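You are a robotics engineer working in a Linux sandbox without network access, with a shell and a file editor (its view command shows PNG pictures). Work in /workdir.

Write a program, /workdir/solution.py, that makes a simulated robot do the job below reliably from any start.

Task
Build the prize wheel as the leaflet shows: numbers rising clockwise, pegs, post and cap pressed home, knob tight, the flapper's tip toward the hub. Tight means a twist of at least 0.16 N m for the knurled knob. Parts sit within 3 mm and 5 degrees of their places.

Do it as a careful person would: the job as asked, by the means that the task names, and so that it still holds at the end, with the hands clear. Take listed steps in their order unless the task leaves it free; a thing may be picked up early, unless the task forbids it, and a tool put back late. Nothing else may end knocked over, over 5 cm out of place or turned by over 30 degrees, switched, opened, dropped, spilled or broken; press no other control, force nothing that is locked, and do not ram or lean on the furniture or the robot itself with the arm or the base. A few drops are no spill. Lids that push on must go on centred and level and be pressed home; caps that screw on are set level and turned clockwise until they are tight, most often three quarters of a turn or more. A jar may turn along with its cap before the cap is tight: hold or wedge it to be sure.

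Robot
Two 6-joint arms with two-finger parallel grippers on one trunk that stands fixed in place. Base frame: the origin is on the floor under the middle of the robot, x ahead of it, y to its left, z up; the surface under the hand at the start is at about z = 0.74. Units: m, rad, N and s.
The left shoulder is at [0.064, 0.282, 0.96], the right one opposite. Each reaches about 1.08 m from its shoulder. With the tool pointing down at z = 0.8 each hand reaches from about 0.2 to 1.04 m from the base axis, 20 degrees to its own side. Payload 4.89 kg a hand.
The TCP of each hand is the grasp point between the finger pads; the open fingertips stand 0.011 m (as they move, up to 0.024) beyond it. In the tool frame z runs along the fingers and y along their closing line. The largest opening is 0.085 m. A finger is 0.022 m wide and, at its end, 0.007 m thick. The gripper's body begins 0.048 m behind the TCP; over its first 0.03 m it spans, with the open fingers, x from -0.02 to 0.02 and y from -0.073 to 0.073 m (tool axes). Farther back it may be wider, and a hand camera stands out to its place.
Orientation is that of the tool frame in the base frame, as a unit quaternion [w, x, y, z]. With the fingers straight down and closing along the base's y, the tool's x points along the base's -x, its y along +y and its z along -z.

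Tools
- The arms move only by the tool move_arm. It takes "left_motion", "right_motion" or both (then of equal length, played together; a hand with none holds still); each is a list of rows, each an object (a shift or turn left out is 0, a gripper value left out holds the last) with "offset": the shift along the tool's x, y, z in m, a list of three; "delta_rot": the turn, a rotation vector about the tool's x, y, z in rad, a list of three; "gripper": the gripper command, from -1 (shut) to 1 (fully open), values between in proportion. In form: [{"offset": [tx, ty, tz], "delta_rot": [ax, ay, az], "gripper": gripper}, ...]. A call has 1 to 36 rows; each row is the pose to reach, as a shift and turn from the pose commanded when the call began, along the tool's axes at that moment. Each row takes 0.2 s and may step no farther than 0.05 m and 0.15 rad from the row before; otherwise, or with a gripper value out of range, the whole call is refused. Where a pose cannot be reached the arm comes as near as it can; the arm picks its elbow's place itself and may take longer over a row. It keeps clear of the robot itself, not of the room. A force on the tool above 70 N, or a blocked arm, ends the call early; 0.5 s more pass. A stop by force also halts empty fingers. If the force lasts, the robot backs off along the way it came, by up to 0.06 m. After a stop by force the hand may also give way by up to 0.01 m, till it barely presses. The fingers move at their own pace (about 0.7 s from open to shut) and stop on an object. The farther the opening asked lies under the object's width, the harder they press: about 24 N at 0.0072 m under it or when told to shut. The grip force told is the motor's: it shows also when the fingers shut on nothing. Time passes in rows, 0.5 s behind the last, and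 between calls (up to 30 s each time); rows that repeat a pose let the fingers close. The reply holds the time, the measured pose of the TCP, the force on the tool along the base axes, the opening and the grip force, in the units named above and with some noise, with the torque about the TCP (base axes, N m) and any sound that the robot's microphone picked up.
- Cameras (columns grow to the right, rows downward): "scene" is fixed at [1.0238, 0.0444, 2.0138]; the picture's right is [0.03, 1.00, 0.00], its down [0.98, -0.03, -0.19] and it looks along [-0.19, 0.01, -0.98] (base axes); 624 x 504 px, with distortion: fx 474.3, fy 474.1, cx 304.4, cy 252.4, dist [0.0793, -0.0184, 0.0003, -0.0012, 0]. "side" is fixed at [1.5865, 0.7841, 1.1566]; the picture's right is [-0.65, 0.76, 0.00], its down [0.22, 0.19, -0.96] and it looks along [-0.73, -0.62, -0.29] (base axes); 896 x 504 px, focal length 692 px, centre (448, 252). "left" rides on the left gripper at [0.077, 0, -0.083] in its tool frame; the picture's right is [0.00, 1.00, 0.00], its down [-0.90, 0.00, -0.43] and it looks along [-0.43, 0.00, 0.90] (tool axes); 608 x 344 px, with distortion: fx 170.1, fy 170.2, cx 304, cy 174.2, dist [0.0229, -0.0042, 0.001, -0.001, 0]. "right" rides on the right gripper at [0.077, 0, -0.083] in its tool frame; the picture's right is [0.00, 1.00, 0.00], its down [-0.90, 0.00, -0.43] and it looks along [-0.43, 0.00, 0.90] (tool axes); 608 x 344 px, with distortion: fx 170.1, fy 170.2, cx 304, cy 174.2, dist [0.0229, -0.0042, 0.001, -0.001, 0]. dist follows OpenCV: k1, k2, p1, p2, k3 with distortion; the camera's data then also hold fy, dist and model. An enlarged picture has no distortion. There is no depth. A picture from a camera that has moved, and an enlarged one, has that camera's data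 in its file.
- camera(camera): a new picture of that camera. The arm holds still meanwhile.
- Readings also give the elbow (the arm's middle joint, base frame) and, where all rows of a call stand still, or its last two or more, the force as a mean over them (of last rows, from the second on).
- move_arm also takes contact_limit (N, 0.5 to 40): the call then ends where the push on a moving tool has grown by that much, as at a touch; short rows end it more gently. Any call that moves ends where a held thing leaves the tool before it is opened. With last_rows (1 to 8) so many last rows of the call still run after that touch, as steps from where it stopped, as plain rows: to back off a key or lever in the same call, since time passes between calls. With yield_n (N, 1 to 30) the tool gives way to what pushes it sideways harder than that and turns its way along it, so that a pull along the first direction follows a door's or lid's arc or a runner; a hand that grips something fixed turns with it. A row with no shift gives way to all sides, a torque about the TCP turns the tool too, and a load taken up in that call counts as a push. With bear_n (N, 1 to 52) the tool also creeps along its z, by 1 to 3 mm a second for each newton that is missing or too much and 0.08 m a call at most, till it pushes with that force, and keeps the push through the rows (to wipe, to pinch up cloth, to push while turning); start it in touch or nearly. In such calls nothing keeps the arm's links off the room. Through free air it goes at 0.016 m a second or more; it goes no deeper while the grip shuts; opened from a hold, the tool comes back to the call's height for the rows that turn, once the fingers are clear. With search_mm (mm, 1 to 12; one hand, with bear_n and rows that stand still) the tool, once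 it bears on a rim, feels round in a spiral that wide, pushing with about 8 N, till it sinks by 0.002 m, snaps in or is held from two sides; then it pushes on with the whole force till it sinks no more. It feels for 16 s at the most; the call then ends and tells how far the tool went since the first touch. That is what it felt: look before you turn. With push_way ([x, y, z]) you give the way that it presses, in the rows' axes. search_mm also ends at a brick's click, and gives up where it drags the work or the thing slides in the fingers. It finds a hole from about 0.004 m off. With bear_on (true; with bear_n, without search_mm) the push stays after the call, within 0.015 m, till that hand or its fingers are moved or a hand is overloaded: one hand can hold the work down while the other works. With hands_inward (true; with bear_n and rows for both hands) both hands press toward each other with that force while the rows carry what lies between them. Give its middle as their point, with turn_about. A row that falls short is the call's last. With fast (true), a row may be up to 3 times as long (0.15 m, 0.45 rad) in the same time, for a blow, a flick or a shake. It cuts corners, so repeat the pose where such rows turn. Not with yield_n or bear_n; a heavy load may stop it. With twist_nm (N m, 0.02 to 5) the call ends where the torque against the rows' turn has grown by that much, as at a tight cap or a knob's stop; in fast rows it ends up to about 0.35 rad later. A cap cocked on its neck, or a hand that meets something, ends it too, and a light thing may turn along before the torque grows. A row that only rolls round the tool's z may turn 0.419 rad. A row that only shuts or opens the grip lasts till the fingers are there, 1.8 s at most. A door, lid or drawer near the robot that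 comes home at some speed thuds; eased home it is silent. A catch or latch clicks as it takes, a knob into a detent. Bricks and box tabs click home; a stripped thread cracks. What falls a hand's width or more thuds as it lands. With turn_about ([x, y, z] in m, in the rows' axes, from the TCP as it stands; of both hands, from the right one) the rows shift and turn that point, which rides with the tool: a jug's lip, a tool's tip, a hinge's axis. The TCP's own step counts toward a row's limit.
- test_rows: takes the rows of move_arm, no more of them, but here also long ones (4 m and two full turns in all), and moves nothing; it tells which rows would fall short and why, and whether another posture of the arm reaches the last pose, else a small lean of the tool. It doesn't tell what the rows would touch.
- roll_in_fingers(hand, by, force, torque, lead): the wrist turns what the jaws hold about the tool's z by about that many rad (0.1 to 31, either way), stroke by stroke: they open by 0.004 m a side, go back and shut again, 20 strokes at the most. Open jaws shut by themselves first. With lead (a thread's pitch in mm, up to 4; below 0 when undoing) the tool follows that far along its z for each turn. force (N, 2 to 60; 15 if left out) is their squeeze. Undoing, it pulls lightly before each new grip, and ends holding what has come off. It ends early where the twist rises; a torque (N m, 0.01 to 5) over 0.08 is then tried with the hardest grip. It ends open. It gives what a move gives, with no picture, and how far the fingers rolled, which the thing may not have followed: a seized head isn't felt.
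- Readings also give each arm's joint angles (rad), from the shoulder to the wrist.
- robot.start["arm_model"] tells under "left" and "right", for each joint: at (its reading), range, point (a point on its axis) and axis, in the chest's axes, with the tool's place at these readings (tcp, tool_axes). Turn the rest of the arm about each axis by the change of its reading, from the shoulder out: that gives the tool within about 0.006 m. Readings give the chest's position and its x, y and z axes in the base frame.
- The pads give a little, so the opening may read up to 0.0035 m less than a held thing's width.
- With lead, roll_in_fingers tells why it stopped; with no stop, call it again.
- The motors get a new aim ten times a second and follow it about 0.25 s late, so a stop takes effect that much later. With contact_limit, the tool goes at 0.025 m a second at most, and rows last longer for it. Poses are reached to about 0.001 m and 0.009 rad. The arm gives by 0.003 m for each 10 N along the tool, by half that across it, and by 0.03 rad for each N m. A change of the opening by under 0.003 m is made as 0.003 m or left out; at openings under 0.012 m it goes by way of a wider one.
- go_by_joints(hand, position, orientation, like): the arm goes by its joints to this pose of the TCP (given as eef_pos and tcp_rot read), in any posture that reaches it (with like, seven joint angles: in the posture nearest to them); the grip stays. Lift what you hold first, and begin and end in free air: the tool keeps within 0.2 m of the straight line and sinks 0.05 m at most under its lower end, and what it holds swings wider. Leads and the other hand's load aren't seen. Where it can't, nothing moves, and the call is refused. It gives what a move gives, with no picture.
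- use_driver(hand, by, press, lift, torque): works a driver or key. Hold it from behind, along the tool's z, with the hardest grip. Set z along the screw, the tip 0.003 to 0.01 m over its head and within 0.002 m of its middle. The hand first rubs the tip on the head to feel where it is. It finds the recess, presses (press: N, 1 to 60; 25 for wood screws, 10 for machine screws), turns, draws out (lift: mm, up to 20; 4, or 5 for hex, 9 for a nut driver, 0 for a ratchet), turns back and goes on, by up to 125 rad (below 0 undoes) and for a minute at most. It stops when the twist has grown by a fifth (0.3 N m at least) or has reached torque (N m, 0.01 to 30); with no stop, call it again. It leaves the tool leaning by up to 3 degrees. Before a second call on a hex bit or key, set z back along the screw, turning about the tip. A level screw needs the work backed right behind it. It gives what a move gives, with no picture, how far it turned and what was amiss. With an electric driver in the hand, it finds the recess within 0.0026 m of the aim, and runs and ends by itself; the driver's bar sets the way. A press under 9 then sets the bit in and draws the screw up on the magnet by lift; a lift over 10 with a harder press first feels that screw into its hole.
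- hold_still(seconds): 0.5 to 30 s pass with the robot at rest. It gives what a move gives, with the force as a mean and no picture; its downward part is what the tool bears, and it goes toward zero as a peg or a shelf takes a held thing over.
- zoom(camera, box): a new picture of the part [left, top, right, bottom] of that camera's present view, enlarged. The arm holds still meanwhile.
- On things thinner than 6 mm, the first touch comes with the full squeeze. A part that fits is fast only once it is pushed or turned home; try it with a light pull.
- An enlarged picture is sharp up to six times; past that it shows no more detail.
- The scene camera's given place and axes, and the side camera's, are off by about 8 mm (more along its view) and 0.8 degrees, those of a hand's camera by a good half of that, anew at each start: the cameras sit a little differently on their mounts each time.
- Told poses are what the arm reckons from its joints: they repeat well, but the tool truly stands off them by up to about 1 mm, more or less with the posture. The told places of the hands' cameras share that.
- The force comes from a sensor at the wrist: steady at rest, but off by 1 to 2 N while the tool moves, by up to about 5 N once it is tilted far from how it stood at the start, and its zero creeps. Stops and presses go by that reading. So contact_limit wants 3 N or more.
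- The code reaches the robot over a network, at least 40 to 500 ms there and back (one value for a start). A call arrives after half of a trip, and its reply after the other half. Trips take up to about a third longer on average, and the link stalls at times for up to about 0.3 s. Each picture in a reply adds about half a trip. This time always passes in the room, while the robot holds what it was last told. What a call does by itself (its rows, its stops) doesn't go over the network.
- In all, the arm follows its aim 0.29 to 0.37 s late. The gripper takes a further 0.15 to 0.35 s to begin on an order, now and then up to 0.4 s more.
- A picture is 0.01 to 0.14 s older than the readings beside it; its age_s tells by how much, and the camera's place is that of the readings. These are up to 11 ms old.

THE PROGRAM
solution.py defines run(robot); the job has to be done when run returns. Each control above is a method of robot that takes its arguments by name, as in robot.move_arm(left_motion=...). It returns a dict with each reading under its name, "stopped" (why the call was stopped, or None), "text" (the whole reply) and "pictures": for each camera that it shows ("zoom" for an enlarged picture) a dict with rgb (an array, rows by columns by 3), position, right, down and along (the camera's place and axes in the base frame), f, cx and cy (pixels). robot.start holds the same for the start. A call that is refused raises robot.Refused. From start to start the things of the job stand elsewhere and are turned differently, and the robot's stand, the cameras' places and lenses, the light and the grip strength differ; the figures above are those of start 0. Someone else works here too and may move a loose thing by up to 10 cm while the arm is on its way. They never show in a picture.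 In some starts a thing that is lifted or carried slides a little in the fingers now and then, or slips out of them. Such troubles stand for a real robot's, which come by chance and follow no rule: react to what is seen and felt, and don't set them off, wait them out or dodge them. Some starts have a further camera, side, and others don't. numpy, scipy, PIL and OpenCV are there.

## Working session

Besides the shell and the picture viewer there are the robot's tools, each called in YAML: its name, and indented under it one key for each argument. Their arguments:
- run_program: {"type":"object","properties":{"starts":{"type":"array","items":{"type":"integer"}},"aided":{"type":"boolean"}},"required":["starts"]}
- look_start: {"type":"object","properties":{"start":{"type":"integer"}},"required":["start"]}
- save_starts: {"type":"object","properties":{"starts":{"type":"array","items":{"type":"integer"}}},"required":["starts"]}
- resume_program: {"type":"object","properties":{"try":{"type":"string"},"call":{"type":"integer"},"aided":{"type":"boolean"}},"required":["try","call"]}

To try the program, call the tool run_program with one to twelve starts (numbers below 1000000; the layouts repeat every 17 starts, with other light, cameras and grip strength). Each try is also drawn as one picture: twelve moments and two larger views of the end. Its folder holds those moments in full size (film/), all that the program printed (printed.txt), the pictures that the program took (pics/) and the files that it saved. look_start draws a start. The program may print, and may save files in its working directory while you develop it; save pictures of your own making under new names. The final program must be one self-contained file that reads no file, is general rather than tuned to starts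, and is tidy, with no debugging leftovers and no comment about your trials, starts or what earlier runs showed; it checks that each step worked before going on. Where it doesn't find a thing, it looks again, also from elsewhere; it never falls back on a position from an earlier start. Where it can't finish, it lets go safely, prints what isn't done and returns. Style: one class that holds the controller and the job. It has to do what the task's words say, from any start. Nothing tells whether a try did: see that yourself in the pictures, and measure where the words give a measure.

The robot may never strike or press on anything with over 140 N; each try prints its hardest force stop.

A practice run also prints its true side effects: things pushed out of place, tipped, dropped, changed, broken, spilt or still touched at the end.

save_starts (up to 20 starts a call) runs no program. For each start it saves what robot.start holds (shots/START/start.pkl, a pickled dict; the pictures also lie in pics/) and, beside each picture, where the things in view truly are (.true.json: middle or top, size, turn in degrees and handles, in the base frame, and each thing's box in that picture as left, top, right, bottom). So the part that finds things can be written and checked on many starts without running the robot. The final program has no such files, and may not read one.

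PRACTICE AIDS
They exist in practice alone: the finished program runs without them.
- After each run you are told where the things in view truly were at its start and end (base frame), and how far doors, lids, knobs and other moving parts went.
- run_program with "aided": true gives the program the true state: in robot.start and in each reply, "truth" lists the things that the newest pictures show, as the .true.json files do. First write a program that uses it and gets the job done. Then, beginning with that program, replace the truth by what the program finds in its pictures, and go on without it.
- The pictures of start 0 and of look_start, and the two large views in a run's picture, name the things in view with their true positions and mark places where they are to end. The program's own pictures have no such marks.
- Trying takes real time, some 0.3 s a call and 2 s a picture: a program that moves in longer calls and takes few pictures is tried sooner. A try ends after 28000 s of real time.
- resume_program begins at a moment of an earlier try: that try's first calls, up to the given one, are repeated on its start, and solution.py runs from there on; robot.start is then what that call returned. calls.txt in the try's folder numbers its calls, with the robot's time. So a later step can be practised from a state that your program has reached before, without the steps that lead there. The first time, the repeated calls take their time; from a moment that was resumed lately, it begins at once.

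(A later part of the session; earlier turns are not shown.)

```bash
cd /workdir && cat src/a_head.py src/b_kit.py src/c_link.py
```

```text
"""Builds the prize wheel of the leaflet with two arms.

The scene camera charts the table, and the hand cameras measure each part and its seat by fitting
known outlines to their pictures. A planner chooses hand, grasp and way. Each part is looked at in
the hand, felt into its seat and checked there before the next step begins.
"""
from types import SimpleNamespace as Record

import cv2
import numpy as np
from scipy.spatial import ConvexHull
from scipy.spatial.transform import Rotation

MM = 0.001
DEG = np.pi / 180
UP = np.array([0.0, 0.0, 1.0])
TABLE = 0.74
HANDS = ("left", "right")


# ---------------------------------------------------------------- rigid poses (4 x 4)

def pose(place=(0, 0, 0), axes=np.eye(3)):
    T = np.eye(4)
    T[:3, :3], T[:3, 3] = axes, place
    return T


def shift(x=0.0, y=0.0, z=0.0):
    return pose((x, y, z))


def turn(x=0.0, y=0.0, z=0.0):
    return pose(axes=cv2.Rodrigues(np.array([x, y, z], float))[0])


def inverse(T):
    return pose(-T[:3, :3].T @ T[:3, 3], T[:3, :3].T)


def carry(T, points):
    return points @ T[:3, :3].T + T[:3, 3]


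def rotvec(T):
    return Rotation.from_matrix(T[..., :3, :3]).as_rotvec()


def nudged(T, twist):
    """T shifted by twist[:3] and turned about its own origin by twist[3:], in outer axes."""
    return pose(T[:3, 3] + twist[:3], turn(*twist[3:])[:3, :3] @ T[:3, :3])


def twist_between(A, B):
    return np.r_[B[:3, 3] - A[:3, 3], rotvec(B @ inverse(A))]


def heading(T):
    return float(np.arctan2(T[1, 0], T[0, 0]))


def wrap(angle, period=2 * np.pi):
    return (angle + period / 2) % period - period / 2


def norm(v):
    return np.linalg.norm(v, axis=-1)


def unit(v):
    return v / np.maximum(norm(v), 1e-12)[..., None]


def polar(radius, angle):
    return np.stack([radius * np.cos(angle), radius * np.sin(angle)], -1)


def spins(count):
    return np.array([turn(z=2 * np.pi * k / count) for k in range(count)])


def grid(*axes):
    return np.stack(np.meshgrid(*axes, indexing="ij"), -1).reshape(-1, len(axes)).astype(float)


def span(reach, step):
    return np.arange(-round(reach / step), round(reach / step) + 1) * step


# ---------------------------------------------------------------- shapes (measures in mm)
# A shape holds edge samples (point, tangent, the normals of the two faces, whether the edge
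# shows also where it is no outline), the cones whose outline depends on the view, and convex
# solids.

def bevels(fineness):
    """Directions to all sides."""
    ways = grid(*[span(fineness, 1)] * 3)
    return unit(ways[np.abs(ways).max(1) == fineness])


def solid(corners, fineness=1):
    """A convex solid as its bounding planes. Those that cut its edges tell the room around it better."""
    normals = np.unique(np.vstack([ConvexHull(corners).equations[:, :3], bevels(fineness)]).round(6), axis=0)
    return Record(corners=corners, normals=normals, offsets=(corners @ normals.T).max(0))


def placed(solids, T):
    return [Record(corners=carry(T, s.corners), normals=s.normals @ T[:3, :3].T,
                   offsets=s.offsets + s.normals @ T[:3, :3].T @ T[:3, 3]) for s in solids]


def shape(edges=(), cones=(), solids=()):
    return Record(edges=np.vstack([np.zeros((0, 13)), *edges]), cones=list(cones), solids=list(solids))


def joined(*shapes):
    return shape([s.edges for s in shapes], [c for s in shapes for c in s.cones],
                 [b for s in shapes for b in s.solids])


def moved(body, T):
    """An upright shape, shifted and turned about the vertical."""
    vectors = [body.edges[:, k:k + 3] @ T[:3, :3].T for k in (3, 6, 9)]
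    cones = [np.r_[carry(T, np.r_[c[:2], 0])[:2], c[2:] + (0, T[2, 3], 0, T[2, 3])] for c in body.cones]
    return shape([np.c_[carry(T, body.edges[:, :3]), *vectors, body.edges[:, 12]]], cones, placed(body.solids, T))


def circle(radius, z, at, below=(0, 1), above=(0, 1), crisp=True):
    count = 12 * int(np.clip(2 + radius // 5.3, 2, 14))
    out = np.c_[polar(1, np.arange(count) * 2 * np.pi / count), np.zeros(count)]
    faces = [out * n[0] + UP * n[1] for n in (below, above)]
    return np.c_[(out * radius + [*at, z]) * MM, np.cross(UP, out), *faces, np.full(count, crisp)]


def ring(radius, z, at=(0, 0), face=1):
    """A hole's mouth or a painted line, on a face that looks up or down."""
    return shape([circle(radius, z, at, (0, face), (0, face))])


def lathe(profile, at=(0, 0), crisp=()):
    """A convex body of revolution; the profile lists (radius, z) from the bottom up."""
    profile = np.array(profile, float)
    steps = np.diff(profile, axis=0)
    normals = [(0, -1), *unit(np.c_[steps[:, 1], -steps[:, 0]]), (0, 1)]
    edges = [circle(r, z, at, normals[k], normals[k + 1], k in crisp) for k, (r, z) in enumerate(profile)]
    cones = [np.r_[at, profile[k], profile[k + 1]] * MM for k in range(len(steps)) if steps[k, 1] > 0.9]
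    rim = polar(1, np.arange(24) * np.pi / 12)
    widest = np.flatnonzero(profile[:, 0] == profile[:, 0].max())[-1]
    rings = (profile[widest, 0], profile[0, 1]), profile[widest], profile[-1]
    if profile[0, 0] < profile[widest, 0] - 0.1:
        rings = profile[0], *rings[1:]
    return shape(edges, cones, [solid(np.vstack([np.c_[rim * r + at, np.full(24, z)] for r, z in rings]) * MM)])


def prism(outline, low, high, spacing=2.0, crisp=True):
    """A convex, anticlockwise outline drawn up from low to high."""
    outline = np.array(outline, float)
    edges = []
    for a, b in zip(outline, np.roll(outline, -1, 0)):
        count = int(norm(b - a) / spacing + 0.77) or 1
        points = a + np.outer((np.arange(count) + 0.5) / count, b - a)
        along = np.r_[unit(b - a), 0]
        for z, face, shows in ((low, -UP, False), (high, UP, crisp)):
            rest = np.r_[along, np.cross(along, UP), face, shows]
            edges.append(np.c_[points * MM, np.full(count, z * MM), np.tile(rest, (count, 1))])
    for before, a, b in zip(np.roll(outline, 1, 0), outline, np.roll(outline, -1, 0)):
        faces = [np.cross(np.r_[unit(d), 0], UP) for d in (a - before, b - a)]
        if faces[0] @ faces[1] < 0.9:
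            edges += [np.r_[np.r_[a, z] * MM, UP, *faces, 0] for z in np.linspace(low, high, 6)[1:-1]]
    corners = [np.r_[p, z] for p in outline for z in (low, high)]
    return shape(edges, solids=[solid(np.array(corners) * MM)])


def block(x, y, z, spacing=2.0, crisp=True):
    return prism([(x[0], y[0]), (x[1], y[0]), (x[1], y[1]), (x[0], y[1])], *z, spacing, crisp)


def hidden(solids, points, eye, margin=0.3 * MM):
    """Which points have one of the solids between them and the eye."""
    out = np.zeros(len(points), bool)
    rays = eye - points
    for s in solids:
        beyond = s.normals @ eye > s.offsets - margin
        room = s.offsets - margin - points @ s.normals.T
        near = np.flatnonzero(~(room[:, beyond] < 0).any(1))
        rate = rays[near] @ s.normals.T
        t = room[near] / np.where(np.abs(rate) < 1e-12, 1e-12, rate)
        out[near] |= np.where(rate < 0, t, 0).max(1) < np.where(rate >= 0, t, 1).min(1)
    return out


def gaps(solids, centres, radii, most):
    """The free room between each sphere and the solids, up to most."""
    out = np.full(len(centres), most)
    low, high = ((centres + sign * (radii + most)[:, None]).T.copy() for sign in (-1, 1))
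    for s in solids:
        near = np.flatnonzero(low[2] < s.corners[:, 2].max())
        for k in (0, 1):
            near = near[(low[k, near] < s.corners[:, k].max()) & (high[k, near] > s.corners[:, k].min())]
        out[near] = np.minimum(out[near], (centres[near] @ s.normals.T - s.offsets).max(1) - radii[near])
    return out


def heights(solids, places):
    """How high the solids reach over the table at each place."""
    out = np.zeros(len(places))
    for s in solids:
        rate = np.where(np.abs(s.normals[:, 2]) < 1e-9, 1e-9, s.normals[:, 2])
        limits = (s.offsets - places @ s.normals[:, :2].T) / rate - TABLE
        low, high = limits[:, rate < 0].max(1), limits[:, rate > 0].min(1)
        out = np.where(low < high, np.maximum(out, high), out)
    return out


def outline_of(body, eye):
    """Points and tangents of the edges that a shape shows to an eye in its frame."""
    e = body.edges
    first, second = (((eye - e[:, :3]) * e[:, k:k + 3]).sum(1) > 0 for k in (6, 9))
    rows = [e[(first != second) | (first & (e[:, 12] > 0)), :6]]
    for x, y, r0, z0, r1, z1 in body.cones:
        away = eye[:2] - (x, y)
        cosine = (r0 + (r1 - r0) / (z1 - z0) * (eye[2] - z0)) / max(norm(away), 1e-9)
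        if abs(cosine) < 1:
            count = int((z1 - z0) / (1.3 * MM)) + 1
            for angle in np.arctan2(away[1], away[0]) + np.array([-1, 1]) * np.arccos(cosine):
                a, b = (np.r_[polar(r, angle) + (x, y), z] for r, z in ((r0, z0), (r1, z1)))
                points = a + np.outer((np.arange(count) + 0.5) / count, b - a)
                rows.append(np.c_[points, np.tile(unit(b - a), (count, 1))])
    rows = np.vstack(rows)
    rows = rows[~hidden(body.solids, rows[:, :3], eye)]
    return rows[:, :3], rows[:, 3:]


# ---------------------------------------------------------------- the robot

MIRROR = dict(left=np.array([1, -1, 1]), right=np.ones(3))  # the left arm is the right one's mirror image
SHOULDER = np.array([0.06, -0.42, 0.96])
UPPER_ARM, FOREARM, WRIST_ASIDE, WRIST_LINK, HAND_LENGTH = 0.425, 0.392, 0.134, 0.1, 0.242
JOINT_LIMITS = np.array([(-1.6, 1.6), (-0.7, 1.85), (0.22, 2.6), (-1.25, 1.25), (0.4, 2.74), (-3.0, 3.0)]).T
DOWN = pose(axes=np.diag([-1.0, 1.0, -1.0]))
PARKED = {hand: shift(*MIRROR[hand] * (0.42, -0.45, 1.12)) @ DOWN for hand in HANDS}
# Spheres along upper arm, elbow, forearm and wrist: shares of the two long limbs, the offset to the
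# inner side, the share of the wrist's link, and the radius with a margin.
ARM_SPHERES = np.array([*[(k, 0, 0.138, 0, 0.074) for k in np.linspace(0.45, 1, 10)],
                        *[(1, 0, k, 0, 0.064 + 0.07 * k) for k in (0.03, 0.065, 0.1)],
                        *[(1, k, 0.007, 0, 0.05) for k in np.linspace(0.1, 0.9, 9)], (1, 1, 0, 0, 0.072),
                        *[(1, 1, k, 0, 0.055) for k in (-0.025, 0.05, 0.09)],
                        *[(1, 1, 0.134, k, 0.055) for k in (-0.25, 0.1, 0.5, 1.1)]])
HOVER, CLOSE, WAY_ROOM = 50 * MM, 14 * MM, 20 * MM
TURN_COST, STAGE_COST, DRAG_COST, SHOVE_COST, GRAZE_COST = 1.0, 2.5, 5.0, 6.0, 10.0
ROW_SHIFT, ROW_TURN = 40 * MM, 0.12
GIVE = np.array([0.15, 0.15, 0.3]) * MM  # of the arm, for each newton
OPEN, PAD_HALF = 85.2 * MM, 11 * MM
GROUND = placed(block((-2000, 2000), (-2000, 2000), (-99, 0), 999).solids, shift(z=TABLE))
HAND = block((-22, 22), (-75, 75), (-85, 25)).solids + block((-60, 100), (-50, 50), (-300, -80)).solids
# What each arm has to keep clear of: the bench, and the other arm with its parked hand.
BODY = {hand: block((-300, 180), (-600, 600), (0, 800), 999).solids + block((-200, 170), across, (800, 1450), 999).solids
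        + placed(HAND, PARKED[other]) + placed(HAND, shift(z=-0.12) @ PARKED[other])
        for hand, other, across in (("left", "right", (-550, -180)), ("right", "left", (180, 550)))}


def fingertip(width):
    """How far the fingers reach beyond the TCP at this opening."""
    return (np.sqrt(57.15 ** 2 - (width / MM / 2 - 6.3) ** 2) - 33.3) * MM


def hand_spheres(width):
    """Spheres (x, y, z, radius) that fill the hand; all but the fingers' hold a margin."""
    y, tip = width / MM / 2, fingertip(width) / MM
    side = [(x, y + 3.3, tip - 3.3 - back, 3.3) for x in (-7.7, -2.6, 2.6, 7.7) for back in (0, 5, 10, 16, 23, 30)]
    side += [(x, y + 8.3, tip - back, 5) for x in (-2.5, 2.5) for back in (11, 18, 26, 34)]
    side += [(x, y + out, tip - back, 12) for x in (-6, 6) for out, back in ((9, 47), (23, 54))]
    side += [(0, y / 2 + 16, tip - 65, 24), (0, y / 2 + 30, tip - 72, 24), (0, 50, -80, 28), (0, 14, -70, 25),
             (-38, 14, -102, 27), (83, 14, -101, 26)]
    middle = [(55, 0, -112, 24), (0, 0, -112, 48), *[(0, 0, -back, 50) for back in (150, 190, 230, 270)]]
    return np.vstack([side, np.array(side) * (1, -1, 1, 1), middle]) * MM


def fingers(width):
    """Solids around the fingers, which hide things from the hand's camera."""
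    y, tip = width / MM / 2, fingertip(width) / MM
    parts = ((12, [(y - 0.8, tip + 1), (y + 8, tip + 1), (y + 15, tip - 6), (y + 15, tip - 40), (y - 0.8, tip - 40)]),
             (21, [(y - 3, tip - 36), (y + 30, tip - 40), (76, -70), (0, -70), (0, -47)]))
    return [solid(np.array([(x, side * y, z) for x in (-half, half) for y, z in outline]) * MM)
            for side in (-1, 1) for half, outline in parts]


# ---------------------------------------------------------------- the kit (measures in mm)

SOCKET, PEG_CIRCLE, SEGMENT_CIRCLE, POST_IN_RACK = 142, 109.4, 73, 112.5
HOLES = polar(PEG_CIRCLE, np.arange(6) * 60 * DEG)

BASE = joined(lathe([(94, 0), (95, 1), (95, 10), (94.4, 11.4), (93, 12)]),
              block((80, 130), (-17.4, 17.4), (0, 12.3), crisp=False),
              lathe([(18, 0), (18, 21), (17, 22)], (SOCKET, 0)), ring(4.3, 22, (SOCKET, 0)),
              shape(solids=lathe([(92, 12), (30, 22)]).solids),
              lathe([(5, 22), (5, 72)]), lathe([(4.2, 72), (4.2, 82.5), (3, 84)]))
BEARING = joined(lathe([(23.4, 0), (24, 0.6), (24, 9.2), (23.2, 10)]), ring(23.2, 10), ring(6.7, 10))
WHEEL = joined(lathe([(118, 0), (118, 12)], crisp=(1,)), lathe([(19, 12), (19, 23.2), (18.2, 24)]),
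               ring(5.8, 24))
MOUTHS = joined(*[ring(3.1, 12, at) for at in HOLES])
RIBS = shape([moved(block((42, 98), (-1.4, 1.4), (12, 14.5), 3.0, False), spin).edges for spin in spins(6)])
SEGMENT = prism(np.vstack([polar(98.5, np.linspace(-28.8, 28.8, 13) * DEG), [(45.8, 24), (45.8, -24)]])
                - (SEGMENT_CIRCLE, 0), 0, 11.4)
PEG = joined(lathe([(1.8, 0), (3, 1.5), (3, 10)]), lathe([(5, 10), (5, 34.3), (3.7, 36)]))
COVER = joined(lathe([(55, 0), (55, 4.2), (54.4, 4.8)]), ring(47, 4.8), ring(50, 4.8),
               lathe([(19.8, 4.8), (19.8, 15.2), (19, 16)]), ring(5.8, 16))
KNOB = joined(lathe([(15.3, 0), (16.3, 1), (16.3, 11.5), (14.4, 14.7), (7.2, 17)]), ring(4.6, 0, face=-1))
POST = joined(lathe([(2.6, -14), (4, -12.5), (4, 0)]), lathe([(8, 0), (8, 35)], crisp=(1,)),
              lathe([(3.5, 35), (3.5, 51), (2.2, 53)]))
FLAPPER = joined(lathe([(9.8, 0), (10.5, 0.8), (10.5, 9.3), (9.8, 10)]), ring(3.9, 10),
                 prism([(5, -8.3), (39.6, -1), (39.6, 1), (5, 8.3)], 0, 10, 1.3, False))
CAP = lathe([(8.3, 0), (9, 0.7), (9, 12), (4.9, 15.7)])
RACK = joined(block((-133, 133), (-14, 14), (0, 16)), *[ring(3.5, 16, (end * POST_IN_RACK, 0)) for end in (-1, 1)])
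LEAN = turn(y=61 * DEG)
LEAFLET = shape([block((-308, 0), (-210, 210), (-2, 0), 5.0).edges], solids=[
    solid(np.array([(x, y, z) for x, z in ((0, 0), (-308, 0), (-118, -212)) for y in (-210, 210)]) * MM, 3)])

# Brightness, red over green and green over blue, as log ratios to the bare table: middle and spread.
COLOURS = dict(
    red=((-0.95, 1.35, 0.1), (0.7, 0.65, 0.45)), yellow=((-0.42, 0.14, 1.65), (0.35, 0.15, 0.65)),
< truncated lines 322-362 >
...0, 0.8, (0, 180), (0, 15, 25, 35, 45), (9, 0)) + grasps(10, 0.8, (0, 180), (0, 20), (-2, 0)) \
    + [hold for y in (-7, 0, 7) for hold in grasps(36, 1, (90, 270), (0,), (-2, y))] \
    + grasps(36, 0.8, (90, 270), (20, 40), (-2, 0))
PEG_ROUGH = [hold for x in (-3, 4, 11) for askew in (-32, -16, 16, 32)
             for hold in grasps(10, 0.8, (0, 180), (0, 15, 30, 45), (x, 0), askew)] \
    + [hold for x in (-12, 18) for askew in (-20, 0, 20) for hold in grasps(10, 0.8, (0, 180), (0,), (x, 0), askew)] \
    + [hold for width, x in ((6, -16), (10, -8), (10, 12)) for askew in (-22, 0, 22)
       for hold in grasps(width, 0.8, (0, 180), (40,), (x, 0), askew)] \
    + [hold for y in (-9.5, 9.5) for hold in grasps(36, 1, (90, 270), (0,), (-2, y))]
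SEGMENTS = [f"segment {k + 1}" for k in range(6)]
PEGS = [f"peg {k + 1}" for k in range(6)]
MAST = ["post", "flapper", "cap"]
KINDS = dict(
    base=kind(BASE, "enamel", 24),
    wheel=kind(WHEEL, "wood", 1, grasps(38, 14)),
    rack=kind(RACK, "teak", 72),
    leaflet=kind(LEAFLET, None, 48, rest=LEAN),
    cover=kind(COVER, "black", 1, grasps(39.6, 6.8)),
    **{name: kind(SEGMENT, colour, 36, grasps(52.7, 5.5, (90, 270), at=(-0.9, 0)))
       for name, colour in zip(SEGMENTS, ("red", "yellow", "green", "white", "blue", "orange"))},
    post=kind(POST, "steel", 1, grasps(16, 27, tilts=(0, 12, 24)), rest=shift(z=15 * MM), pulls=()),
    bearing=kind(BEARING, "steel", 1, grasps(48, 1.8), grasps(48, 0.8, tilts=(38, 48), pad=4)),
    knob=kind(KNOB, "brass", 1, grasps(32.6, 3.5), grasps(32.6, 0.8, tilts=(38, 48), pad=9)),
    flapper=kind(FLAPPER, "red", 24, grasps(21, 1.8, (0, 180))),
    cap=kind(CAP, "rubber", 1, grasps(18, 2.5), grasps(18, 0.8, tilts=(38, 48), pad=9), pulls=()),
    **dict.fromkeys(PEGS, kind(PEG, "brass", 24, PEG_HOLDS, PEG_ROUGH, tipped(5, 90, 20), pulls=())))
# The other ways in which a part may come to rest when it has fallen.
FALLEN = dict(
    post=[kind(POST, "steel", 24, grasps(16, 1, (0, 180), (0, 25, 35, 45), (6, 0)),
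               [hold for x in (-10, 8) for askew in (-25, 0, 25) for hold in grasps(16, 1, (0, 180), (0, 35), (x, 0), askew)],
               tipped(8, 90, 20), pulls=())],
    knob=[kind(KNOB, "brass", 24, grasps(32.6, 6, (0, 180), (0, 45), (9, 0)), rest=tipped(16.3, 90, 8), pulls=()),
          kind(KNOB, "brass", 1, grasps(32.6, 1, tilts=(45,), pad=0), rest=tipped(0, 180, 17), righted=tipped(16.3, 90, 8))],
    flapper=[kind(FLAPPER, "red", 24, rest=shift(-14 * MM, 5 * MM, 10.5 * MM) @ turn(y=13.8 * DEG) @ turn(x=90 * DEG), pulls=(90, 270))],
    cap=[kind(CAP, "rubber", 24, grasps(18, 1, (0, 180), (0, 35, 45), (5, 0)), rest=tipped(9, 90, 8), pulls=()),
         kind(CAP, "rubber", 24, grasps(18, 1, (0, 180), (25, 35), (-1, 0), pad=0), rest=tipped(9, 139, 8), pulls=(), righted=tipped(9, 90, 8)),
         kind(CAP, "rubber", 1, grasps(18, 1, tilts=(45,), pad=3), rest=tipped(0, 180, 15.7), pulls=(), righted=tipped(9, 90, 8))])

# Where each part belongs: on which thing, and the poses in its frame that would do.
ROUND = spins(24)
SEATS = dict(
    bearing=("base", shift(z=22 * MM) @ ROUND),
    wheel=("base", shift(z=32 * MM) @ ROUND),
    cover=("base", shift(z=56 * MM) @ ROUND),
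    knob=("base", shift(z=72 * MM) @ ROUND),
    post=("base", shift(SOCKET * MM, 0, 21.5 * MM) @ ROUND),
    flapper=("post", np.array([shift(z=35 * MM) @ turn(z=np.pi)])),
    cap=("post", shift(z=45 * MM) @ ROUND),
    **dict.fromkeys(SEGMENTS, ("wheel", turn(z=30 * DEG) @ spins(6) @ shift(SEGMENT_CIRCLE * MM, 0, 12 * MM))),
    **dict.fromkeys(PEGS, ("wheel", np.vstack([shift(*at * MM, 2 * MM) @ ROUND for at in HOLES]))))
# Heights over each part's seat: where it first meets a rim, under which it has gone in, to which the hand
# lowers it at most, and under which a pushing fingertip shows it to be home, if it is pressed or screwed there.
FITTINGS = {name: Record(entry=entry * MM, within=within * MM, lowest=lowest * MM, home=home and home * MM)
            for names, entry, within, lowest, home in (
                (["bearing"], 62, 4, -8, None), (["wheel"], 52, 4, -8, None), (SEGMENTS, 4, 2.2, -8, None),
                (PEGS, 10, 2.3, -8, -2.8), (["cover"], 28, 4, -8, None), (["knob"], 12, 10.8, -8, 6),
                (["post"], 14, 6, -8, 1), (["flapper"], 18, 5, -8, None), (["cap"], 8, 5, 3, 1)) for name in names}
THREAD_LEAD, TIGHT, WHEEL_PLAY = 1.25, 0.24, 0.7 * MM
# The pushes that a part gets till it is home: the force, and the reach of a wiggle that frees it if it is cocked.
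WIGGLE = polar(np.sin(np.arange(30) * 36 * DEG), np.arange(30) * 6 * DEG)
PUSHES = [(12, 0), (20, 0), (24, 1.2 * MM), (30, 1.7 * MM), (36, 2 * MM)]
# Grasps for turning the things that are fitted, each with the alike poses that it may be taken in.
HANDLES = {name: Record(width=holds[0].width, tools=np.vstack([poses @ hold.tool for hold in holds])) for name, poses, holds in (
    ("hub", ROUND, grasps(38, 18, tilts=(0,))), ("peg", spins(6), grasps(10, 26, (0, 180), (0,), (PEG_CIRCLE, 0))),
    ("knob", ROUND, grasps(32.6, 5.5, tilts=(0,))), ("flapper", spins(2), grasps(21, 1.8, tilts=(0, 12))))}
# The pinch on its top edge by which the leaflet is slid aside for a while, if it keeps the arms from a part.
PINCH = Record(tools=shift(-306 * MM, 0, -1.5 * MM) @ turn(y=90 * DEG) @ turn(z=90 * DEG) @ spins(2), width=3 * MM, span=40 * MM)
# How a part may have moved between the pads, in the tool's axes: how unlikely that is, the twists
# to try, and the likely rest of the twist.
ASIDE = span(1 * MM, 0.5 * MM)
SLIPS = [(doubt, twists, np.c_[[x * MM, 0.5 * MM, z * MM, 0.003, swing, 0.02]]) for doubt, twists, x, z, swing in (
    (0.0, grid(span(2.1 * MM, 0.5 * MM), ASIDE) @ [(0.78, 0, 0.62, 0, 0, 0), (0, 1, 0, 0, 0, 0)], 0.5, 0.2, 0.003),
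    (0.03, grid(span(10 * MM, 0.7 * MM), ASIDE, *[[0]] * 4), 2, 0.2, 0.003),
    (0.06, grid([0], ASIDE, span(10 * MM, 0.7 * MM), [0], [0], [0]), 0.2, 2, 0.003),
    (0.18, grid(span(10 * MM, 1 * MM), [0], span(9 * MM, 1.5 * MM), [0], span(0.24, 0.06), [0]), 2, 2, 0.05))]
STEPS = [["bearing"], ["wheel"], *[[name] for name in SEGMENTS], PEGS, ["cover"], ["knob"], ["post"], ["flapper"], ["cap"]]
MOST_SETBACKS, MOST_MOVES = 10, 40  # for one part
SKIRT = lathe([(118, -32), (118, 0)]).solids + lathe([(103, 12), (103, 16)]).solids
BUILT = lathe([(121, 0), (121, 46)]).solids + lathe([(116, 46), (116, 72)]).solids
HIGHEST_PERCH = 74 * MM  # nothing loose stays lying on the axle or on the post's pin

# ---------------------------------------------------------------- pictures

COLOUR_PLANES = np.array([[0.25, 0.25, 0.25], [0.9, -0.9, 0], [0.5, 0.5, -1.0]], np.float32)
TONE_PLANES = np.array([[1 / 3, 1 / 3, 1 / 3], [1, -1, 0], [0, 1, -1]], np.float32)
DARK, GAMMA, EDGE_FLOOR, PIXEL_SHIFT = 14, 1.5, 0.012, -0.5
CELL, CHART_CORNER, CHART_SIZE, CHART_LEVEL = 2 * MM, np.array([0.1, -0.85]), (600, 850), TABLE + 9 * MM



class Trouble(Exception):
    """A step did not work out."""


class WheelBuilder:
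    """The controller and the job."""

    def __init__(self, robot):
        self.robot = robot
        self.reading = dict(robot.start)
        self.lens = {camera: self.view_of(robot.start["pictures"][camera]) for camera in ("scene", *HANDS)}
        self.mount = {hand: inverse(self.tool(hand)) @ self.lens[hand].told for hand in HANDS}
        self.trim = dict.fromkeys(self.lens, np.eye(4))  # from each camera's told pose to its true one
        self.unloaded = dict.fromkeys(HANDS, np.zeros(3))  # the force that each hand reads in free air
        self.things = {}
        self.held = None
        self.home = set()  # the parts that are pressed or screwed home
        self.focus = None  # the part that is being fitted or pressed
        self.leaflet_place = None  # where it stood before it was slid aside
        self.table = None
        self.ghosts = []  # places where a close look did not bear the scene camera out
        self.doubt = 0  # setbacks since the last progress; they make the planner try other ways
        self.chance = np.random.default_rng(0)

    def set_thing(self, name, T, seat=None):
        """Records where a thing is. A seat is its pose on the thing that carries it."""
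        skirt = SKIRT if name == "wheel" and seat is not None else []
        sort = self.sort_at(name, T)
        self.things[name] = Record(T=T, seat=seat, sort=sort, solids=placed(sort.body.solids + skirt, T))
        for other, thing in self.things.items():
            if thing.seat is not None and SEATS[other][0] == name:
                self.set_thing(other, T @ thing.seat, thing.seat)

    def move_thing(self, name, T):
        seat = self.things[name].seat
        self.set_thing(name, T, seat if seat is None else inverse(self.things[SEATS[name][0]].T) @ T)

    def loose(self):
        return [name for name in SEATS if name in self.things and not self.fitted(name)]

    def forget(self, name):
        self.things.pop(name, None)
        self.home.discard(name)

    def fitted(self, name):
        return name in self.things and self.things[name].seat is not None

    def perched(self, name):
        """Whether a part lies loose on top of other things."""
        return name in self.loose() and (self.things[name].T @ inverse(self.things[name].sort.rest))[2, 3] > TABLE + 2.5 * MM

    @staticmethod
    def sort_at(name, T):
        return min([KINDS[name], *FALLEN.get(name, ())], key=lambda sort: abs(sort.rest[2, 2] - T[2, 2]))

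    def sorts(self, name):
        """The ways in which a loose part may rest. It may have fallen over if its step has had a setback."""
        return [KINDS[name], *(FALLEN.get(name, ()) if self.doubt and name in self.due() else ())]

    # ------------------------------------------------------------ moving

    def call(self, control, **arguments):
        try:
            reply = getattr(self.robot, control)(**arguments)
        except self.robot.Refused as refusal:
            raise Trouble(f"{control} was refused: {refusal}")
        self.reading.update(reply)
        if "snap" in str(reply.get("heard")):
            self.home.add(self.focus)
        if self.held:
            name, hand = self.held.name, self.held.hand
            self.set_thing(name, self.tool(hand) @ self.held.grip)
            if "left the tool" in str(reply.get("stopped")) or self.width(hand) < self.held.width - 5 * MM:
                self.note("DROP", name, self.things[name].T)
                self.held = None
                self.forget(name)
                raise Trouble(f"the {name} slipped out of the fingers")
        return reply

    def tool(self, hand):
        return pose(self.reading[hand + "_eef_pos"], Rotation.from_quat(np.roll(self.reading[hand + "_tcp_rot"], -1)).as_matrix())

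    def width(self, hand):
        return self.reading[hand + "_width"]

    def force(self, hand):
        return self.reading[hand + "_force"] - self.unloaded[hand]

    def rows(self, hand, tools, width=None):
        local = inverse(self.tool(hand)) @ np.array(tools)
        grip = {} if width is None else dict(gripper=float(np.clip(2 * width / OPEN - 1, -1, 1)))
        return [dict(offset=T[:3, 3].tolist(), delta_rot=w.tolist(), **grip) for T, w in zip(local, rotvec(local))]

    def move(self, hand, tools, width=None, **options):
        """Plays one row for each pose. Returns whether a touch ended it, as was asked."""
        stopped = self.call("move_arm", **{hand + "_motion": self.rows(hand, tools, width)}, **options)["stopped"]
        if stopped and "as was asked" not in stopped and "search_mm" not in options:
            raise Trouble(f"the {hand} hand was {stopped}")
        return bool(stopped)

    def follow(self, hand, way, width=None, pace=1.0, **options):
        """Moves the tool along a list of close poses. Returns whether a touch ended it."""
        way = np.array(way)
        steps = np.maximum(norm(np.diff(way[:, :3, 3], axis=0)) / ROW_SHIFT,
                           norm(rotvec(way[1:] @ np.linalg.inv(way[:-1]))) / ROW_TURN) / pace
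        done = np.r_[0, np.cumsum(steps + 1e-9)]
        marks = np.interp(np.linspace(0, done[-1], int(done[-1]) + 2)[1:], done, np.arange(len(way)))
        tools = [nudged(way[k], twist_between(way[k], way[k + 1]) * (mark - k))
                 for mark, k in zip(marks, np.minimum(np.int32(marks), len(way) - 2))]
        while tools:
            near = norm(rotvec(inverse(self.tool(hand)) @ np.array(tools[:35]))) < 2.0
            count = np.r_[near, False].argmin()
            batch, tools = tools[:count], tools[count:]
            if self.move(hand, batch + batch[-1:], width, **options):
                return True
            if norm(self.tool(hand)[:3, 3] - batch[-1][:3, 3]) > 8 * MM and not options:
                raise Trouble(f"the {hand} hand fell short")
        return False

    def slide(self, hand, goal, width=None, **options):
        """Moves the tool in a straight line. Returns whether a touch ended it."""
        return self.follow(hand, self.line(self.tool(hand), goal), width, **options)

    def go(self, hand, way, width=None, pace=1.0):
        """Moves the tool through free air, along a way or straight to a pose."""
        self.follow(hand, way if way.ndim == 3 else self.line(self.tool(hand), way), width, pace)
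        self.unloaded[hand] = np.array(self.reading[hand + "_force"])

    def grip(self, hand, width):
        self.move(hand, [self.tool(hand)], width)

    def relax(self, hand):
        """Takes back the push of the arm, which gives like a spring."""
        for _ in range(3):
            if norm(self.force(hand)) > 3:
                self.move(hand, [shift(*self.force(hand) * GIVE) @ self.tool(hand)] * 2)

    def travel(self, hand, goal, width=None):
        """Parks the other hand and brings this one to a pose, over or around all things."""
        other = HANDS[hand == "left"]
        if norm(twist_between(self.tool(other), PARKED[other])) > 0.03:
            self.go(other, self.route(other, PARKED[other], self.width(other)))
        off = twist_between(self.tool(hand), goal)
        if norm(off[:3]) > 2 * MM or norm(off[3:]) > 0.02 or (width is not None and abs(width - self.width(hand)) > 4 * MM):
            self.go(hand, self.route(hand, goal, max(self.width(hand), width or 0)), width)

    def park(self):
        self.travel("left", PARKED["left"])

    def rise(self):
        """Lifts both hands from where they start and parks them, clear of the view and of all things."""
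        motions = {}
        for hand in HANDS:
            start, end = self.tool(hand), PARKED[hand]
            top = pose((*start[:2, 3], end[2, 3]), start[:3, :3])
            tools = [nudged(a, twist_between(a, b) * k / count) for a, b, count in ((start, top, 4), (top, end, 12))
                     for k in range(1, count + 1)]
            motions[hand + "_motion"] = self.rows(hand, tools + [end])
        self.call("move_arm", **motions)
```

```bash
cd /workdir && sed -n 85,135p src/b_kit.py; cat src/d_arm.py src/e_fit.py
```

```text
# Brightness, red over green and green over blue, as log ratios to the bare table: middle and spread.
COLOURS = dict(
    red=((-0.95, 1.35, 0.1), (0.7, 0.65, 0.45)), yellow=((-0.42, 0.14, 1.65), (0.35, 0.15, 0.65)),
    green=((-0.86, -1.45, 0.4), (0.45, 0.65, 0.3)), white=((0.33, -0.05, -0.1), (0.2, 0.07, 0.08)),
    blue=((-0.7, -1.15, -0.77), (0.45, 0.55, 0.35)), orange=((-0.6, 0.6, 1.25), (0.45, 0.2, 0.7)),
    wood=((-0.3, 0.165, 0.45), (0.6, 0.1, 0.3)), brass=((-0.7, 0.16, 1.05), (1.2, 0.2, 0.72)),
    steel=((-0.45, -0.13, -0.19), (1.1, 0.11, 0.12)), black=((-1.35, -0.07, -0.15), (0.8, 0.28, 0.38)),
    enamel=((-1.05, -0.58, 0.0), (0.75, 0.48, 0.22)), teak=((-0.6, 0.25, 0.16), (0.8, 0.15, 0.3)),
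    rubber=((-1.4, -0.19, -0.29), (0.85, 0.22, 0.24)))


def grasps(width, low, angles=(0,), tilts=(0, 12, 24, 35, 45), at=(0, 0), askew=0, pad=-8):
    """Tool poses over a resting part. The closing line is level, at one of the angles to the part's
    y; the tool leans about it by a tilt, either way, and the pads end low above the part's foot.
    Leaning pads touch it that far from their middle. Fingers that come askew need a wider span and
    turn the part square as they close."""
    tip, out = fingertip(width * MM), []
    for angle, tilt in grid(angles, np.union1d(tilts, np.negative(tilts))) * DEG:
        tool = turn(z=angle) @ DOWN @ turn(y=tilt)
        touch = carry(tool, np.array([pad * MM * np.clip(tilt / (15 * DEG), -1, 1), 0, tip - 3 * MM]))
        lowest = carry(tool, np.array([(side * PAD_HALF, 0, tip) for side in (-1, 1)]))[:, 2].min()
        there, tool = shift(*np.array(at) * MM), shift(*-touch[:2], low * MM - lowest) @ tool
        out.append(Record(tool=there @ turn(z=askew * DEG) @ tool, square=there @ tool, width=width * MM, tilt=tilt,
                          span=width * MM + 2 * PAD_HALF * abs(askew) * DEG, rough=False))
    return out


def kind(body, colour, turns=1, holds=(), rough=(), rest=np.eye(4), pulls=range(0, 360, 15), righted=None):
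    """A sort of thing. It rests on the table in the pose rest, and turns headings tell it apart.
    The rough grasps only serve to get it out of a tight place, and so do a fingertip's pulls, in these
    directions. A part that is upside down has to be laid down righted before it can be fitted."""
    corners = np.vstack([s.corners for s in body.solids])
    holds = [Record(**{**vars(hold), "tool": inverse(rest) @ hold.tool, "square": inverse(rest) @ hold.square, "rough": k > 0})
             for k, some in enumerate((holds, rough)) for hold in some]
    return Record(body=body, colour=colour, turns=turns, holds=holds, rest=rest, pulls=np.array(pulls) * DEG,
                  lying=abs(rest[2, 2]) < 0.1, righted=righted, corners=corners, radius=norm(carry(rest, corners)[:, :2]).max())


def tipped(height, angle, middle):
    """How a part rests that is tipped by an angle, with a point of its axis at a height."""
    return shift(z=height * MM) @ turn(y=angle * DEG) @ shift(z=-middle * MM)


PEG_HOLDS = grasps(10, 0.8, (0, 180), (0, 15, 25, 35, 45), (9, 0)) + grasps(10, 0.8, (0, 180), (0, 20), (-2, 0)) \
    + [hold for y in (-7, 0, 7) for hold in grasps(36, 1, (90, 270), (0,), (-2, y))] \
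    + grasps(36, 0.8, (90, 270), (20, 40), (-2, 0))
PEG_ROUGH = [hold for x in (-3, 4, 11) for askew in (-32, -16, 16, 32)
             for hold in grasps(10, 0.8, (0, 180), (0, 15, 30, 45), (x, 0), askew)] \
    + [hold for x in (-12, 18) for askew in (-20, 0, 20) for hold in grasps(10, 0.8, (0, 180), (0,), (x, 0), askew)] \
    + [hold for width, x in ((6, -16), (10, -8), (10, 12)) for askew in (-22, 0, 22)
    # ------------------------------------------------------------ the arms and the room around them

    @staticmethod
    def joints_for(hand, tools):
        """Pan, lift, elbow, pitch, bend and roll that give the tool these poses, elbow up."""
        x, z, place = (tools[..., :3, k] * MIRROR[hand] for k in (0, 2, 3))
        wrist = place - HAND_LENGTH * z - SHOULDER
        pan = np.arctan2(wrist[..., 1], wrist[..., 0]) - np.arcsin(WRIST_ASIDE / np.maximum(norm(wrist[..., :2]), WRIST_ASIDE))
        out = np.stack([np.cos(pan), np.sin(pan), 0 * pan], -1)
        bend = np.arccos(np.clip((z * np.cross(UP, out)).sum(-1), -1, 1))
        pitch = np.arctan2(-(z * out).sum(-1), -z[..., 2])
        back = np.sin(pitch)[..., None] * UP - np.cos(pitch)[..., None] * out
        far, high = ((wrist + WRIST_LINK * back) * out).sum(-1), wrist[..., 2] + WRIST_LINK * back[..., 2]
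        elbow = np.arccos(np.clip((far ** 2 + high ** 2 - UPPER_ARM ** 2 - FOREARM ** 2) / (2 * UPPER_ARM * FOREARM), -1, 1))
        lift = np.arctan2(far, high) - np.arctan2(FOREARM * np.sin(elbow), UPPER_ARM + FOREARM * np.cos(elbow))
        roll = np.arctan2((z * np.cross(back, x)).sum(-1), (back * x).sum(-1))
        return np.stack([pan, lift, elbow, pitch, bend, roll], -1)

    @staticmethod
    def arm_at(hand, joints):
        """The tool's poses at rows of joints, and the centres of the spheres that fill the arm."""
        (s1, s2, _, s4, s5, s6), (c1, c2, _, c4, c5, c6) = np.sin(joints).T[..., None], np.cos(joints).T[..., None]
        slope = joints[:, 1:3].sum(1)[:, None]
        out, aside = np.c_[c1, s1, 0 * c1], np.c_[-s1, c1, 0 * c1]
        upper, fore = UPPER_ARM * (s2 * out + c2 * UP), FOREARM * (np.sin(slope) * out + np.cos(slope) * UP)
        link = c4 * out - s4 * UP
        z = c5 * aside - s5 * (s4 * out + c4 * UP)
        x = -c6 * link - s6 * np.cross(z, link)
        limbs = np.stack([upper, fore, aside, WRIST_LINK * link], 1)
        place = SHOULDER + upper + fore + WRIST_ASIDE * aside + WRIST_LINK * link + HAND_LENGTH * z
        x, z, place = (v * MIRROR[hand] for v in (x, z, place))
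        tools = np.tile(np.eye(4), (len(joints), 1, 1))
        tools[:, :3] = np.stack([x, np.cross(z, x), z, place], -1)
        return tools, (SHOULDER + ARM_SPHERES[:, :4] @ limbs) * MIRROR[hand]

    def in_range(self, joints):
        return ((joints > JOINT_LIMITS[0]) & (joints < JOINT_LIMITS[1])).all(-1)

    def solids(self, without=()):
        return [s for name, thing in self.things.items() if name not in without for s in thing.solids]

    def room(self, hand, tools, spheres, solids, most=12 * MM):
        """The free room around each sphere of the hand and the arm, at each pose of the tool."""
        centres = np.concatenate([spheres[:, :3] @ tools[:, :3, :3].transpose(0, 2, 1) + tools[:, None, :3, 3],
                                  self.arm_at(hand, self.joints_for(hand, tools))[1]], 1)
        radii = np.r_[spheres[:, 3], ARM_SPHERES[:, 4]]
        room = gaps(solids + BODY[hand], centres.reshape(-1, 3), np.tile(radii, len(tools)), most).reshape(centres.shape[:2])
        over_table = centres[..., 2] - radii - TABLE - np.where(radii > 40 * MM, 15 * MM, 0)
        return np.where((over_table < 0) | (radii > 20 * MM), np.minimum(room, over_table), room)

    def effort(self, hand, tools, width, solids):
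        """How awkward it is to bring the tool straight down to each pose; infinite where it can't be done."""
        joints, above = self.joints_for(hand, tools), self.joints_for(hand, shift(z=HOVER) @ tools)
        able = self.in_range(joints) & self.in_range(above) & (np.abs(joints - above)[:, 5] < 1)
        cost = np.full(len(tools), np.inf)
        if able.any():
            spheres = hand_spheres(width)
            wanted = np.r_[np.maximum(2 * MM + 0.08 * norm(spheres[:, :3]), 5 * MM), [26 * MM] * len(ARM_SPHERES)]
            room = self.room(hand, tools[able], spheres, solids, 26 * MM)
            tight = np.maximum(1 - room / wanted, 0) ** 3
            _, _, elbow, _, bend, roll = joints[able].T
            posture = 0.02 * roll ** 2 + 0.3 * (bend - np.pi / 2) ** 2 + 2 * np.maximum(elbow - 2.2, 0) \
                + 2 * np.maximum(0.55 - np.minimum(elbow, above[able, 2]), 0)
            blocked = (room < np.where(wanted > 20 * MM, -9 * MM, 0.8 * MM)).any(1)
            cost[able] = np.where(blocked, np.inf, posture + 0.1 * tight.sum(1) + 1.5 * tight[:, wanted > 8 * MM].max(1)
                                  + GRAZE_COST * (room.min(1) < 0.8 * MM))
        return cost + 0.4 * self.doubt * self.chance.random(len(cost))

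    def possible(self, hand, tool, width, solids):
        """Whether a pose that differs a little from the planned one will still do."""
        return self.in_range(self.joints_for(hand, tool)) and self.room(hand, tool[None], hand_spheres(width), solids).min() > -4 * MM

    @staticmethod
    def line(start, goal):
        twist = twist_between(start, goal)
        count = int(max(norm(twist[:3]) / (5 * MM), norm(twist[3:]) / 0.03)) + 1
        return np.array([nudged(start, twist * k / count) for k in range(count + 1)])

    def column(self, hand, tool, height):
        """The joints that raise the tool to a height: straight up, but inward where the arm is too short."""
        joints = self.joints_for(hand, self.line(tool, shift(z=max(height - tool[2, 3], 0)) @ tool))
        joints[:, 1:3] += np.maximum(min(0.3, joints[0, 2]) - joints[:, 2:3], 0) * (-0.48, 1)
        return joints

    def load_spheres(self):
        """Spheres, in the tool's frame, around the part that is held."""
        edges = KINDS[self.held.name].body.edges[:, :3]
        points = carry(self.held.grip, edges[::len(edges) // 100 + 1])
        return np.c_[points, np.full(len(points), 1 * MM)]

    def route(self, hand, goal, width):
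        """The lowest free way to the goal: up, over by the joints, and down."""
        start, spheres, solids = self.tool(hand), hand_spheres(width), self.solids()
        if self.held and self.held.hand == hand:
            spheres, solids = np.vstack([spheres, self.load_spheres()]), self.solids([self.held.name])
        ways = []
        for height in TABLE + np.array([0.0, 0.1, 0.13, 0.16, 0.2, 0.25, 0.31, 0.38, 0.45]):
            up, down = self.column(hand, start, height), self.column(hand, goal, height)[::-1]
            count = int(np.abs(down[0] - up[-1]) @ (1, 0.7, 0.5, 0.4, 0.3, 0.15) / 0.012) + 2
            way = self.arm_at(hand, np.vstack([up, np.linspace(up[-1], down[0], count), down]))[0]
            room = self.room(hand, way, spheres, solids + GROUND, WAY_ROOM).min(1)
            gone = np.r_[0, np.cumsum(norm(np.diff(way[:, :3, 3], axis=0)))]
            wanted = np.minimum(np.minimum(room[0] + 0.1 * gone, room[-1] + 0.1 * (gone[-1] - gone)), WAY_ROOM)
            ways.append(((room - wanted).min(), room.min() - min(room[0], room[-1], 3 * MM), way))
            if ways[-1][0] > -2 * MM:
                return way
        _, spare, way = max(ways, key=lambda entry: entry[1] + 0.1 * entry[0])
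        if spare < -2 * MM:
            raise Trouble(f"the {hand} hand has no free way")
        return way

    # ------------------------------------------------------------ fitting shapes to pictures

    @staticmethod
    def view_of(picture):
        """A picture as a pinhole view with smooth, nearly linear colours."""
        rgb, f = np.asarray(picture["rgb"], np.uint8), float(picture["f"])
        if picture.get("dist") is not None:
            K = np.array([[f, 0, picture["cx"]], [0, picture.get("fy", f), picture["cy"]], [0, 0, 1]])
            rgb = cv2.undistort(rgb, K, np.asarray(picture["dist"], float), None, K * [[1], [f / K[1, 1]], [1]])
        rgb = cv2.GaussianBlur(((rgb.astype(np.float32) + DARK) / 255) ** GAMMA, (0, 0), 0.8)
        axes = Rotation.from_matrix(np.array([picture["right"], picture["down"], picture["along"]]).T)
        told = pose(picture["position"], axes.as_matrix())
        centre = np.array([picture["cx"], picture["cy"] * f / picture.get("fy", f)]) + PIXEL_SHIFT
        return Record(rgb=rgb, told=told, pose=told, f=f, centre=centre, size=np.array(rgb.shape[1::-1]),
                      arms=[], screens=[])

    @staticmethod
    def project(view, points):
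        local = (points - view.pose[:3, 3]) @ view.pose[:3, :3]
        return view.centre + view.f * local[..., :2] / np.maximum(local[..., 2:], 1e-3)

    @staticmethod
    def sample(image, pixels):
        flat = np.asarray(pixels, np.float32).reshape(-1, 2)
        square = np.resize(flat, (len(flat) // 512 + 1, 512, 2))
        values = cv2.remap(image, square, None, cv2.INTER_LINEAR, borderMode=cv2.BORDER_REPLICATE)
        return values.reshape(-1, *image.shape[2:])[:len(flat)].reshape(*pixels.shape[:-1], *image.shape[2:])

    def seen_edges(self, view, body, T):
        """The shape's edge points that the view should show, their pixels and edge normals."""
        eye = view.pose[:3, 3]
        points, tangents = outline_of(body, carry(inverse(T), eye))
        points, tangents = carry(T, points), tangents @ T[:3, :3].T
        pixels = self.project(view, points)
        keep = (pixels > 4).all(1) & (pixels < view.size - 5).all(1)
        keep[keep] = ~hidden(view.screens, points[keep], eye)
        keep[keep] = ~hidden(view.arms, eye + 1.4 * (points[keep] - eye), eye)  # also before the fingers' own edges
        points, pixels = points[keep], pixels[keep]
        along = unit(self.project(view, points + tangents[keep] * 1e-4) - pixels)
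        return points, pixels, along[:, ::-1] * (1, -1)

    def edge_rows(self, view, body, T, reach):
        """How a twist of the shape moves its edges, how far the picture's lie off them, and their weights."""
        points, pixels, normals = self.seen_edges(view, body, T)
        if len(points) < 12:
            return np.zeros((0, 6)), np.zeros(0), np.zeros(0)
        steps = np.arange(-reach - 2, reach + 3)
        line = pixels[:, None] + normals[:, None] * steps[:, None]
        along = normals[:, None, ::-1] * (1, -1)
        profile = sum(self.sample(view.rgb, line + along * k) for k in (-1.5, 0, 1.5))
        profile = profile / profile.mean(1, keepdims=True) @ COLOUR_PLANES.T / GAMMA
        slope = norm(profile[:, 2:] - profile[:, :-2]) / 2
        before, middle, after = slope[:, :-2], slope[:, 1:-1], slope[:, 2:]
        peak = (middle >= before) & (middle > after) & (middle > EDGE_FLOOR)
        merit = peak * np.sqrt(middle) * np.exp(-0.5 * (steps[2:-2] / (0.7 * reach)) ** 2)
        index = np.arange(len(points)), merit.argmax(1)
        a, b, c = before[index], middle[index], after[index]
        miss = steps[2:-2][index[1]] + 0.5 * (a - c) / np.minimum(a - 2 * b + c, -1e-9)
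        weight = peak[index] * b / (b + 2 * EDGE_FLOOR)
        local = (points - view.pose[:3, 3]) @ view.pose[:3, :3]
        pull = np.c_[normals, -(normals * local[:, :2]).sum(1) / local[:, 2]] * view.f / local[:, 2:]
        pull = pull @ view.pose[:3, :3].T
        return np.c_[pull, np.cross(points - T[:3, 3], pull)], np.where(peak[index], miss, 0), weight

    @staticmethod
    def robust_step(rows, miss, weight, amounts, reach):
        """The change of the amounts, each likely within one, that best explains the misses."""
        step = np.zeros(len(amounts))
        for _ in range(4):
            w = weight / (1 + ((miss - rows @ step) / (0.4 * reach)) ** 2)
            step = np.linalg.solve(rows.T @ (rows * w[:, None]) + np.eye(len(step)), rows.T @ (w * miss) - amounts)
        return step

    def refine(self, views, body, T, freedom, reaches=(6, 4, 3, 2, 2)):
        """Fits the shape's pose to the edges. The rows of freedom are the likely twists.

        Returns the pose and how well the pictures bear it out, from 0 to 1."""
        amounts, start, support = np.zeros(len(freedom)), T, 0.0
        for reach in reaches:
            rows, miss, weight = map(np.concatenate, zip(*[self.edge_rows(v, body, T, reach) for v in views]))
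            if not len(rows):
                return start, 0.0
            rows = rows @ freedom.T
            step = self.robust_step(rows, miss, weight * min(1, 60 * len(views) / len(rows)), amounts, reach)
            amounts += step
            T = nudged(start, amounts @ freedom)
            support = float(np.mean(np.minimum(1.5 * weight, 1) * (np.abs(miss - rows @ step) < 1.5)))
        return T, support

    def sweep(self, view, body, T, twists, blur):
        """A few of T's twisted copies: those whose outlines lie on the strongest edges, the best first."""
        points, _, normals = self.seen_edges(view, body, T)
        if len(points) < 12:
            return [T]
        pick = slice(None, None, len(points) // 120 + 1)
        arms, normals = points[pick] - T[:3, 3], normals[pick]
        turns = Rotation.from_rotvec(twists[:, 3:]).as_matrix()
        pixels = self.project(view, arms @ turns.transpose(0, 2, 1) + (T[:3, 3] + twists[:, :3])[:, None])
        smooth = np.log(cv2.GaussianBlur(view.rgb, (0, 0), blur)) @ COLOUR_PLANES.T / GAMMA
        jump = norm(self.sample(smooth, pixels + normals * blur) - self.sample(smooth, pixels - normals * blur))
        merit, best = (jump / (jump + 0.15)).mean(1), []
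        while len(best) < 4 and merit.max() > 0:
            best.append(merit.argmax())
            merit[norm(pixels - pixels[best[-1]]).mean(1) < 2.5 * blur] = 0
        return [nudged(T, twists[k]) for k in best] or [T]

    def contrast(self, view, body, T):
        """How sharply the colour changes across the shape's edges, from 0 to 1."""
        _, pixels, normals = self.seen_edges(view, body, T)
        inner, outer = (np.log(self.sample(view.rgb, pixels + side * normals)) for side in (-1.5, 1.5))
        jump = norm((outer - inner) @ COLOUR_PLANES.T) / GAMMA
        return float((jump / (jump + 0.1)).sum() / max(len(jump), 12))

    def match(self, view, body, T, slide, swing=0.0, steps=8, tries=1):
        """Finds a shape that stands within slide and swing of T, at T's height."""
        scale = view.f / norm(T[:3, 3] - view.pose[:3, 3])
        step = max(slide / steps, 1.5 / scale)
        angles = span(swing, step / norm(body.edges[:, :3]).max())
        twists = grid(span(slide, step), span(slide, step), [0], [0], [0], angles)
        freedom = np.diag([4 * MM, 4 * MM, 0.3 * MM, 0, 0, 0.1 if swing else 0])
        return self.best_fit(view, body, [self.refine([view], body, guess, freedom, (int(1.5 * step * scale) + 1, 4, 3, 2, 2))
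                                          for guess in self.sweep(view, body, T, twists, max(0.7 * step * scale, 1.2))[:tries]])

    def best_fit(self, view, body, fits):
        """Of some poses with their supports, the one that explains the most of a view."""
        return max(fits, key=lambda fit: fit[1] * len(self.seen_edges(view, body, fit[0])[0]) ** 0.5)
```

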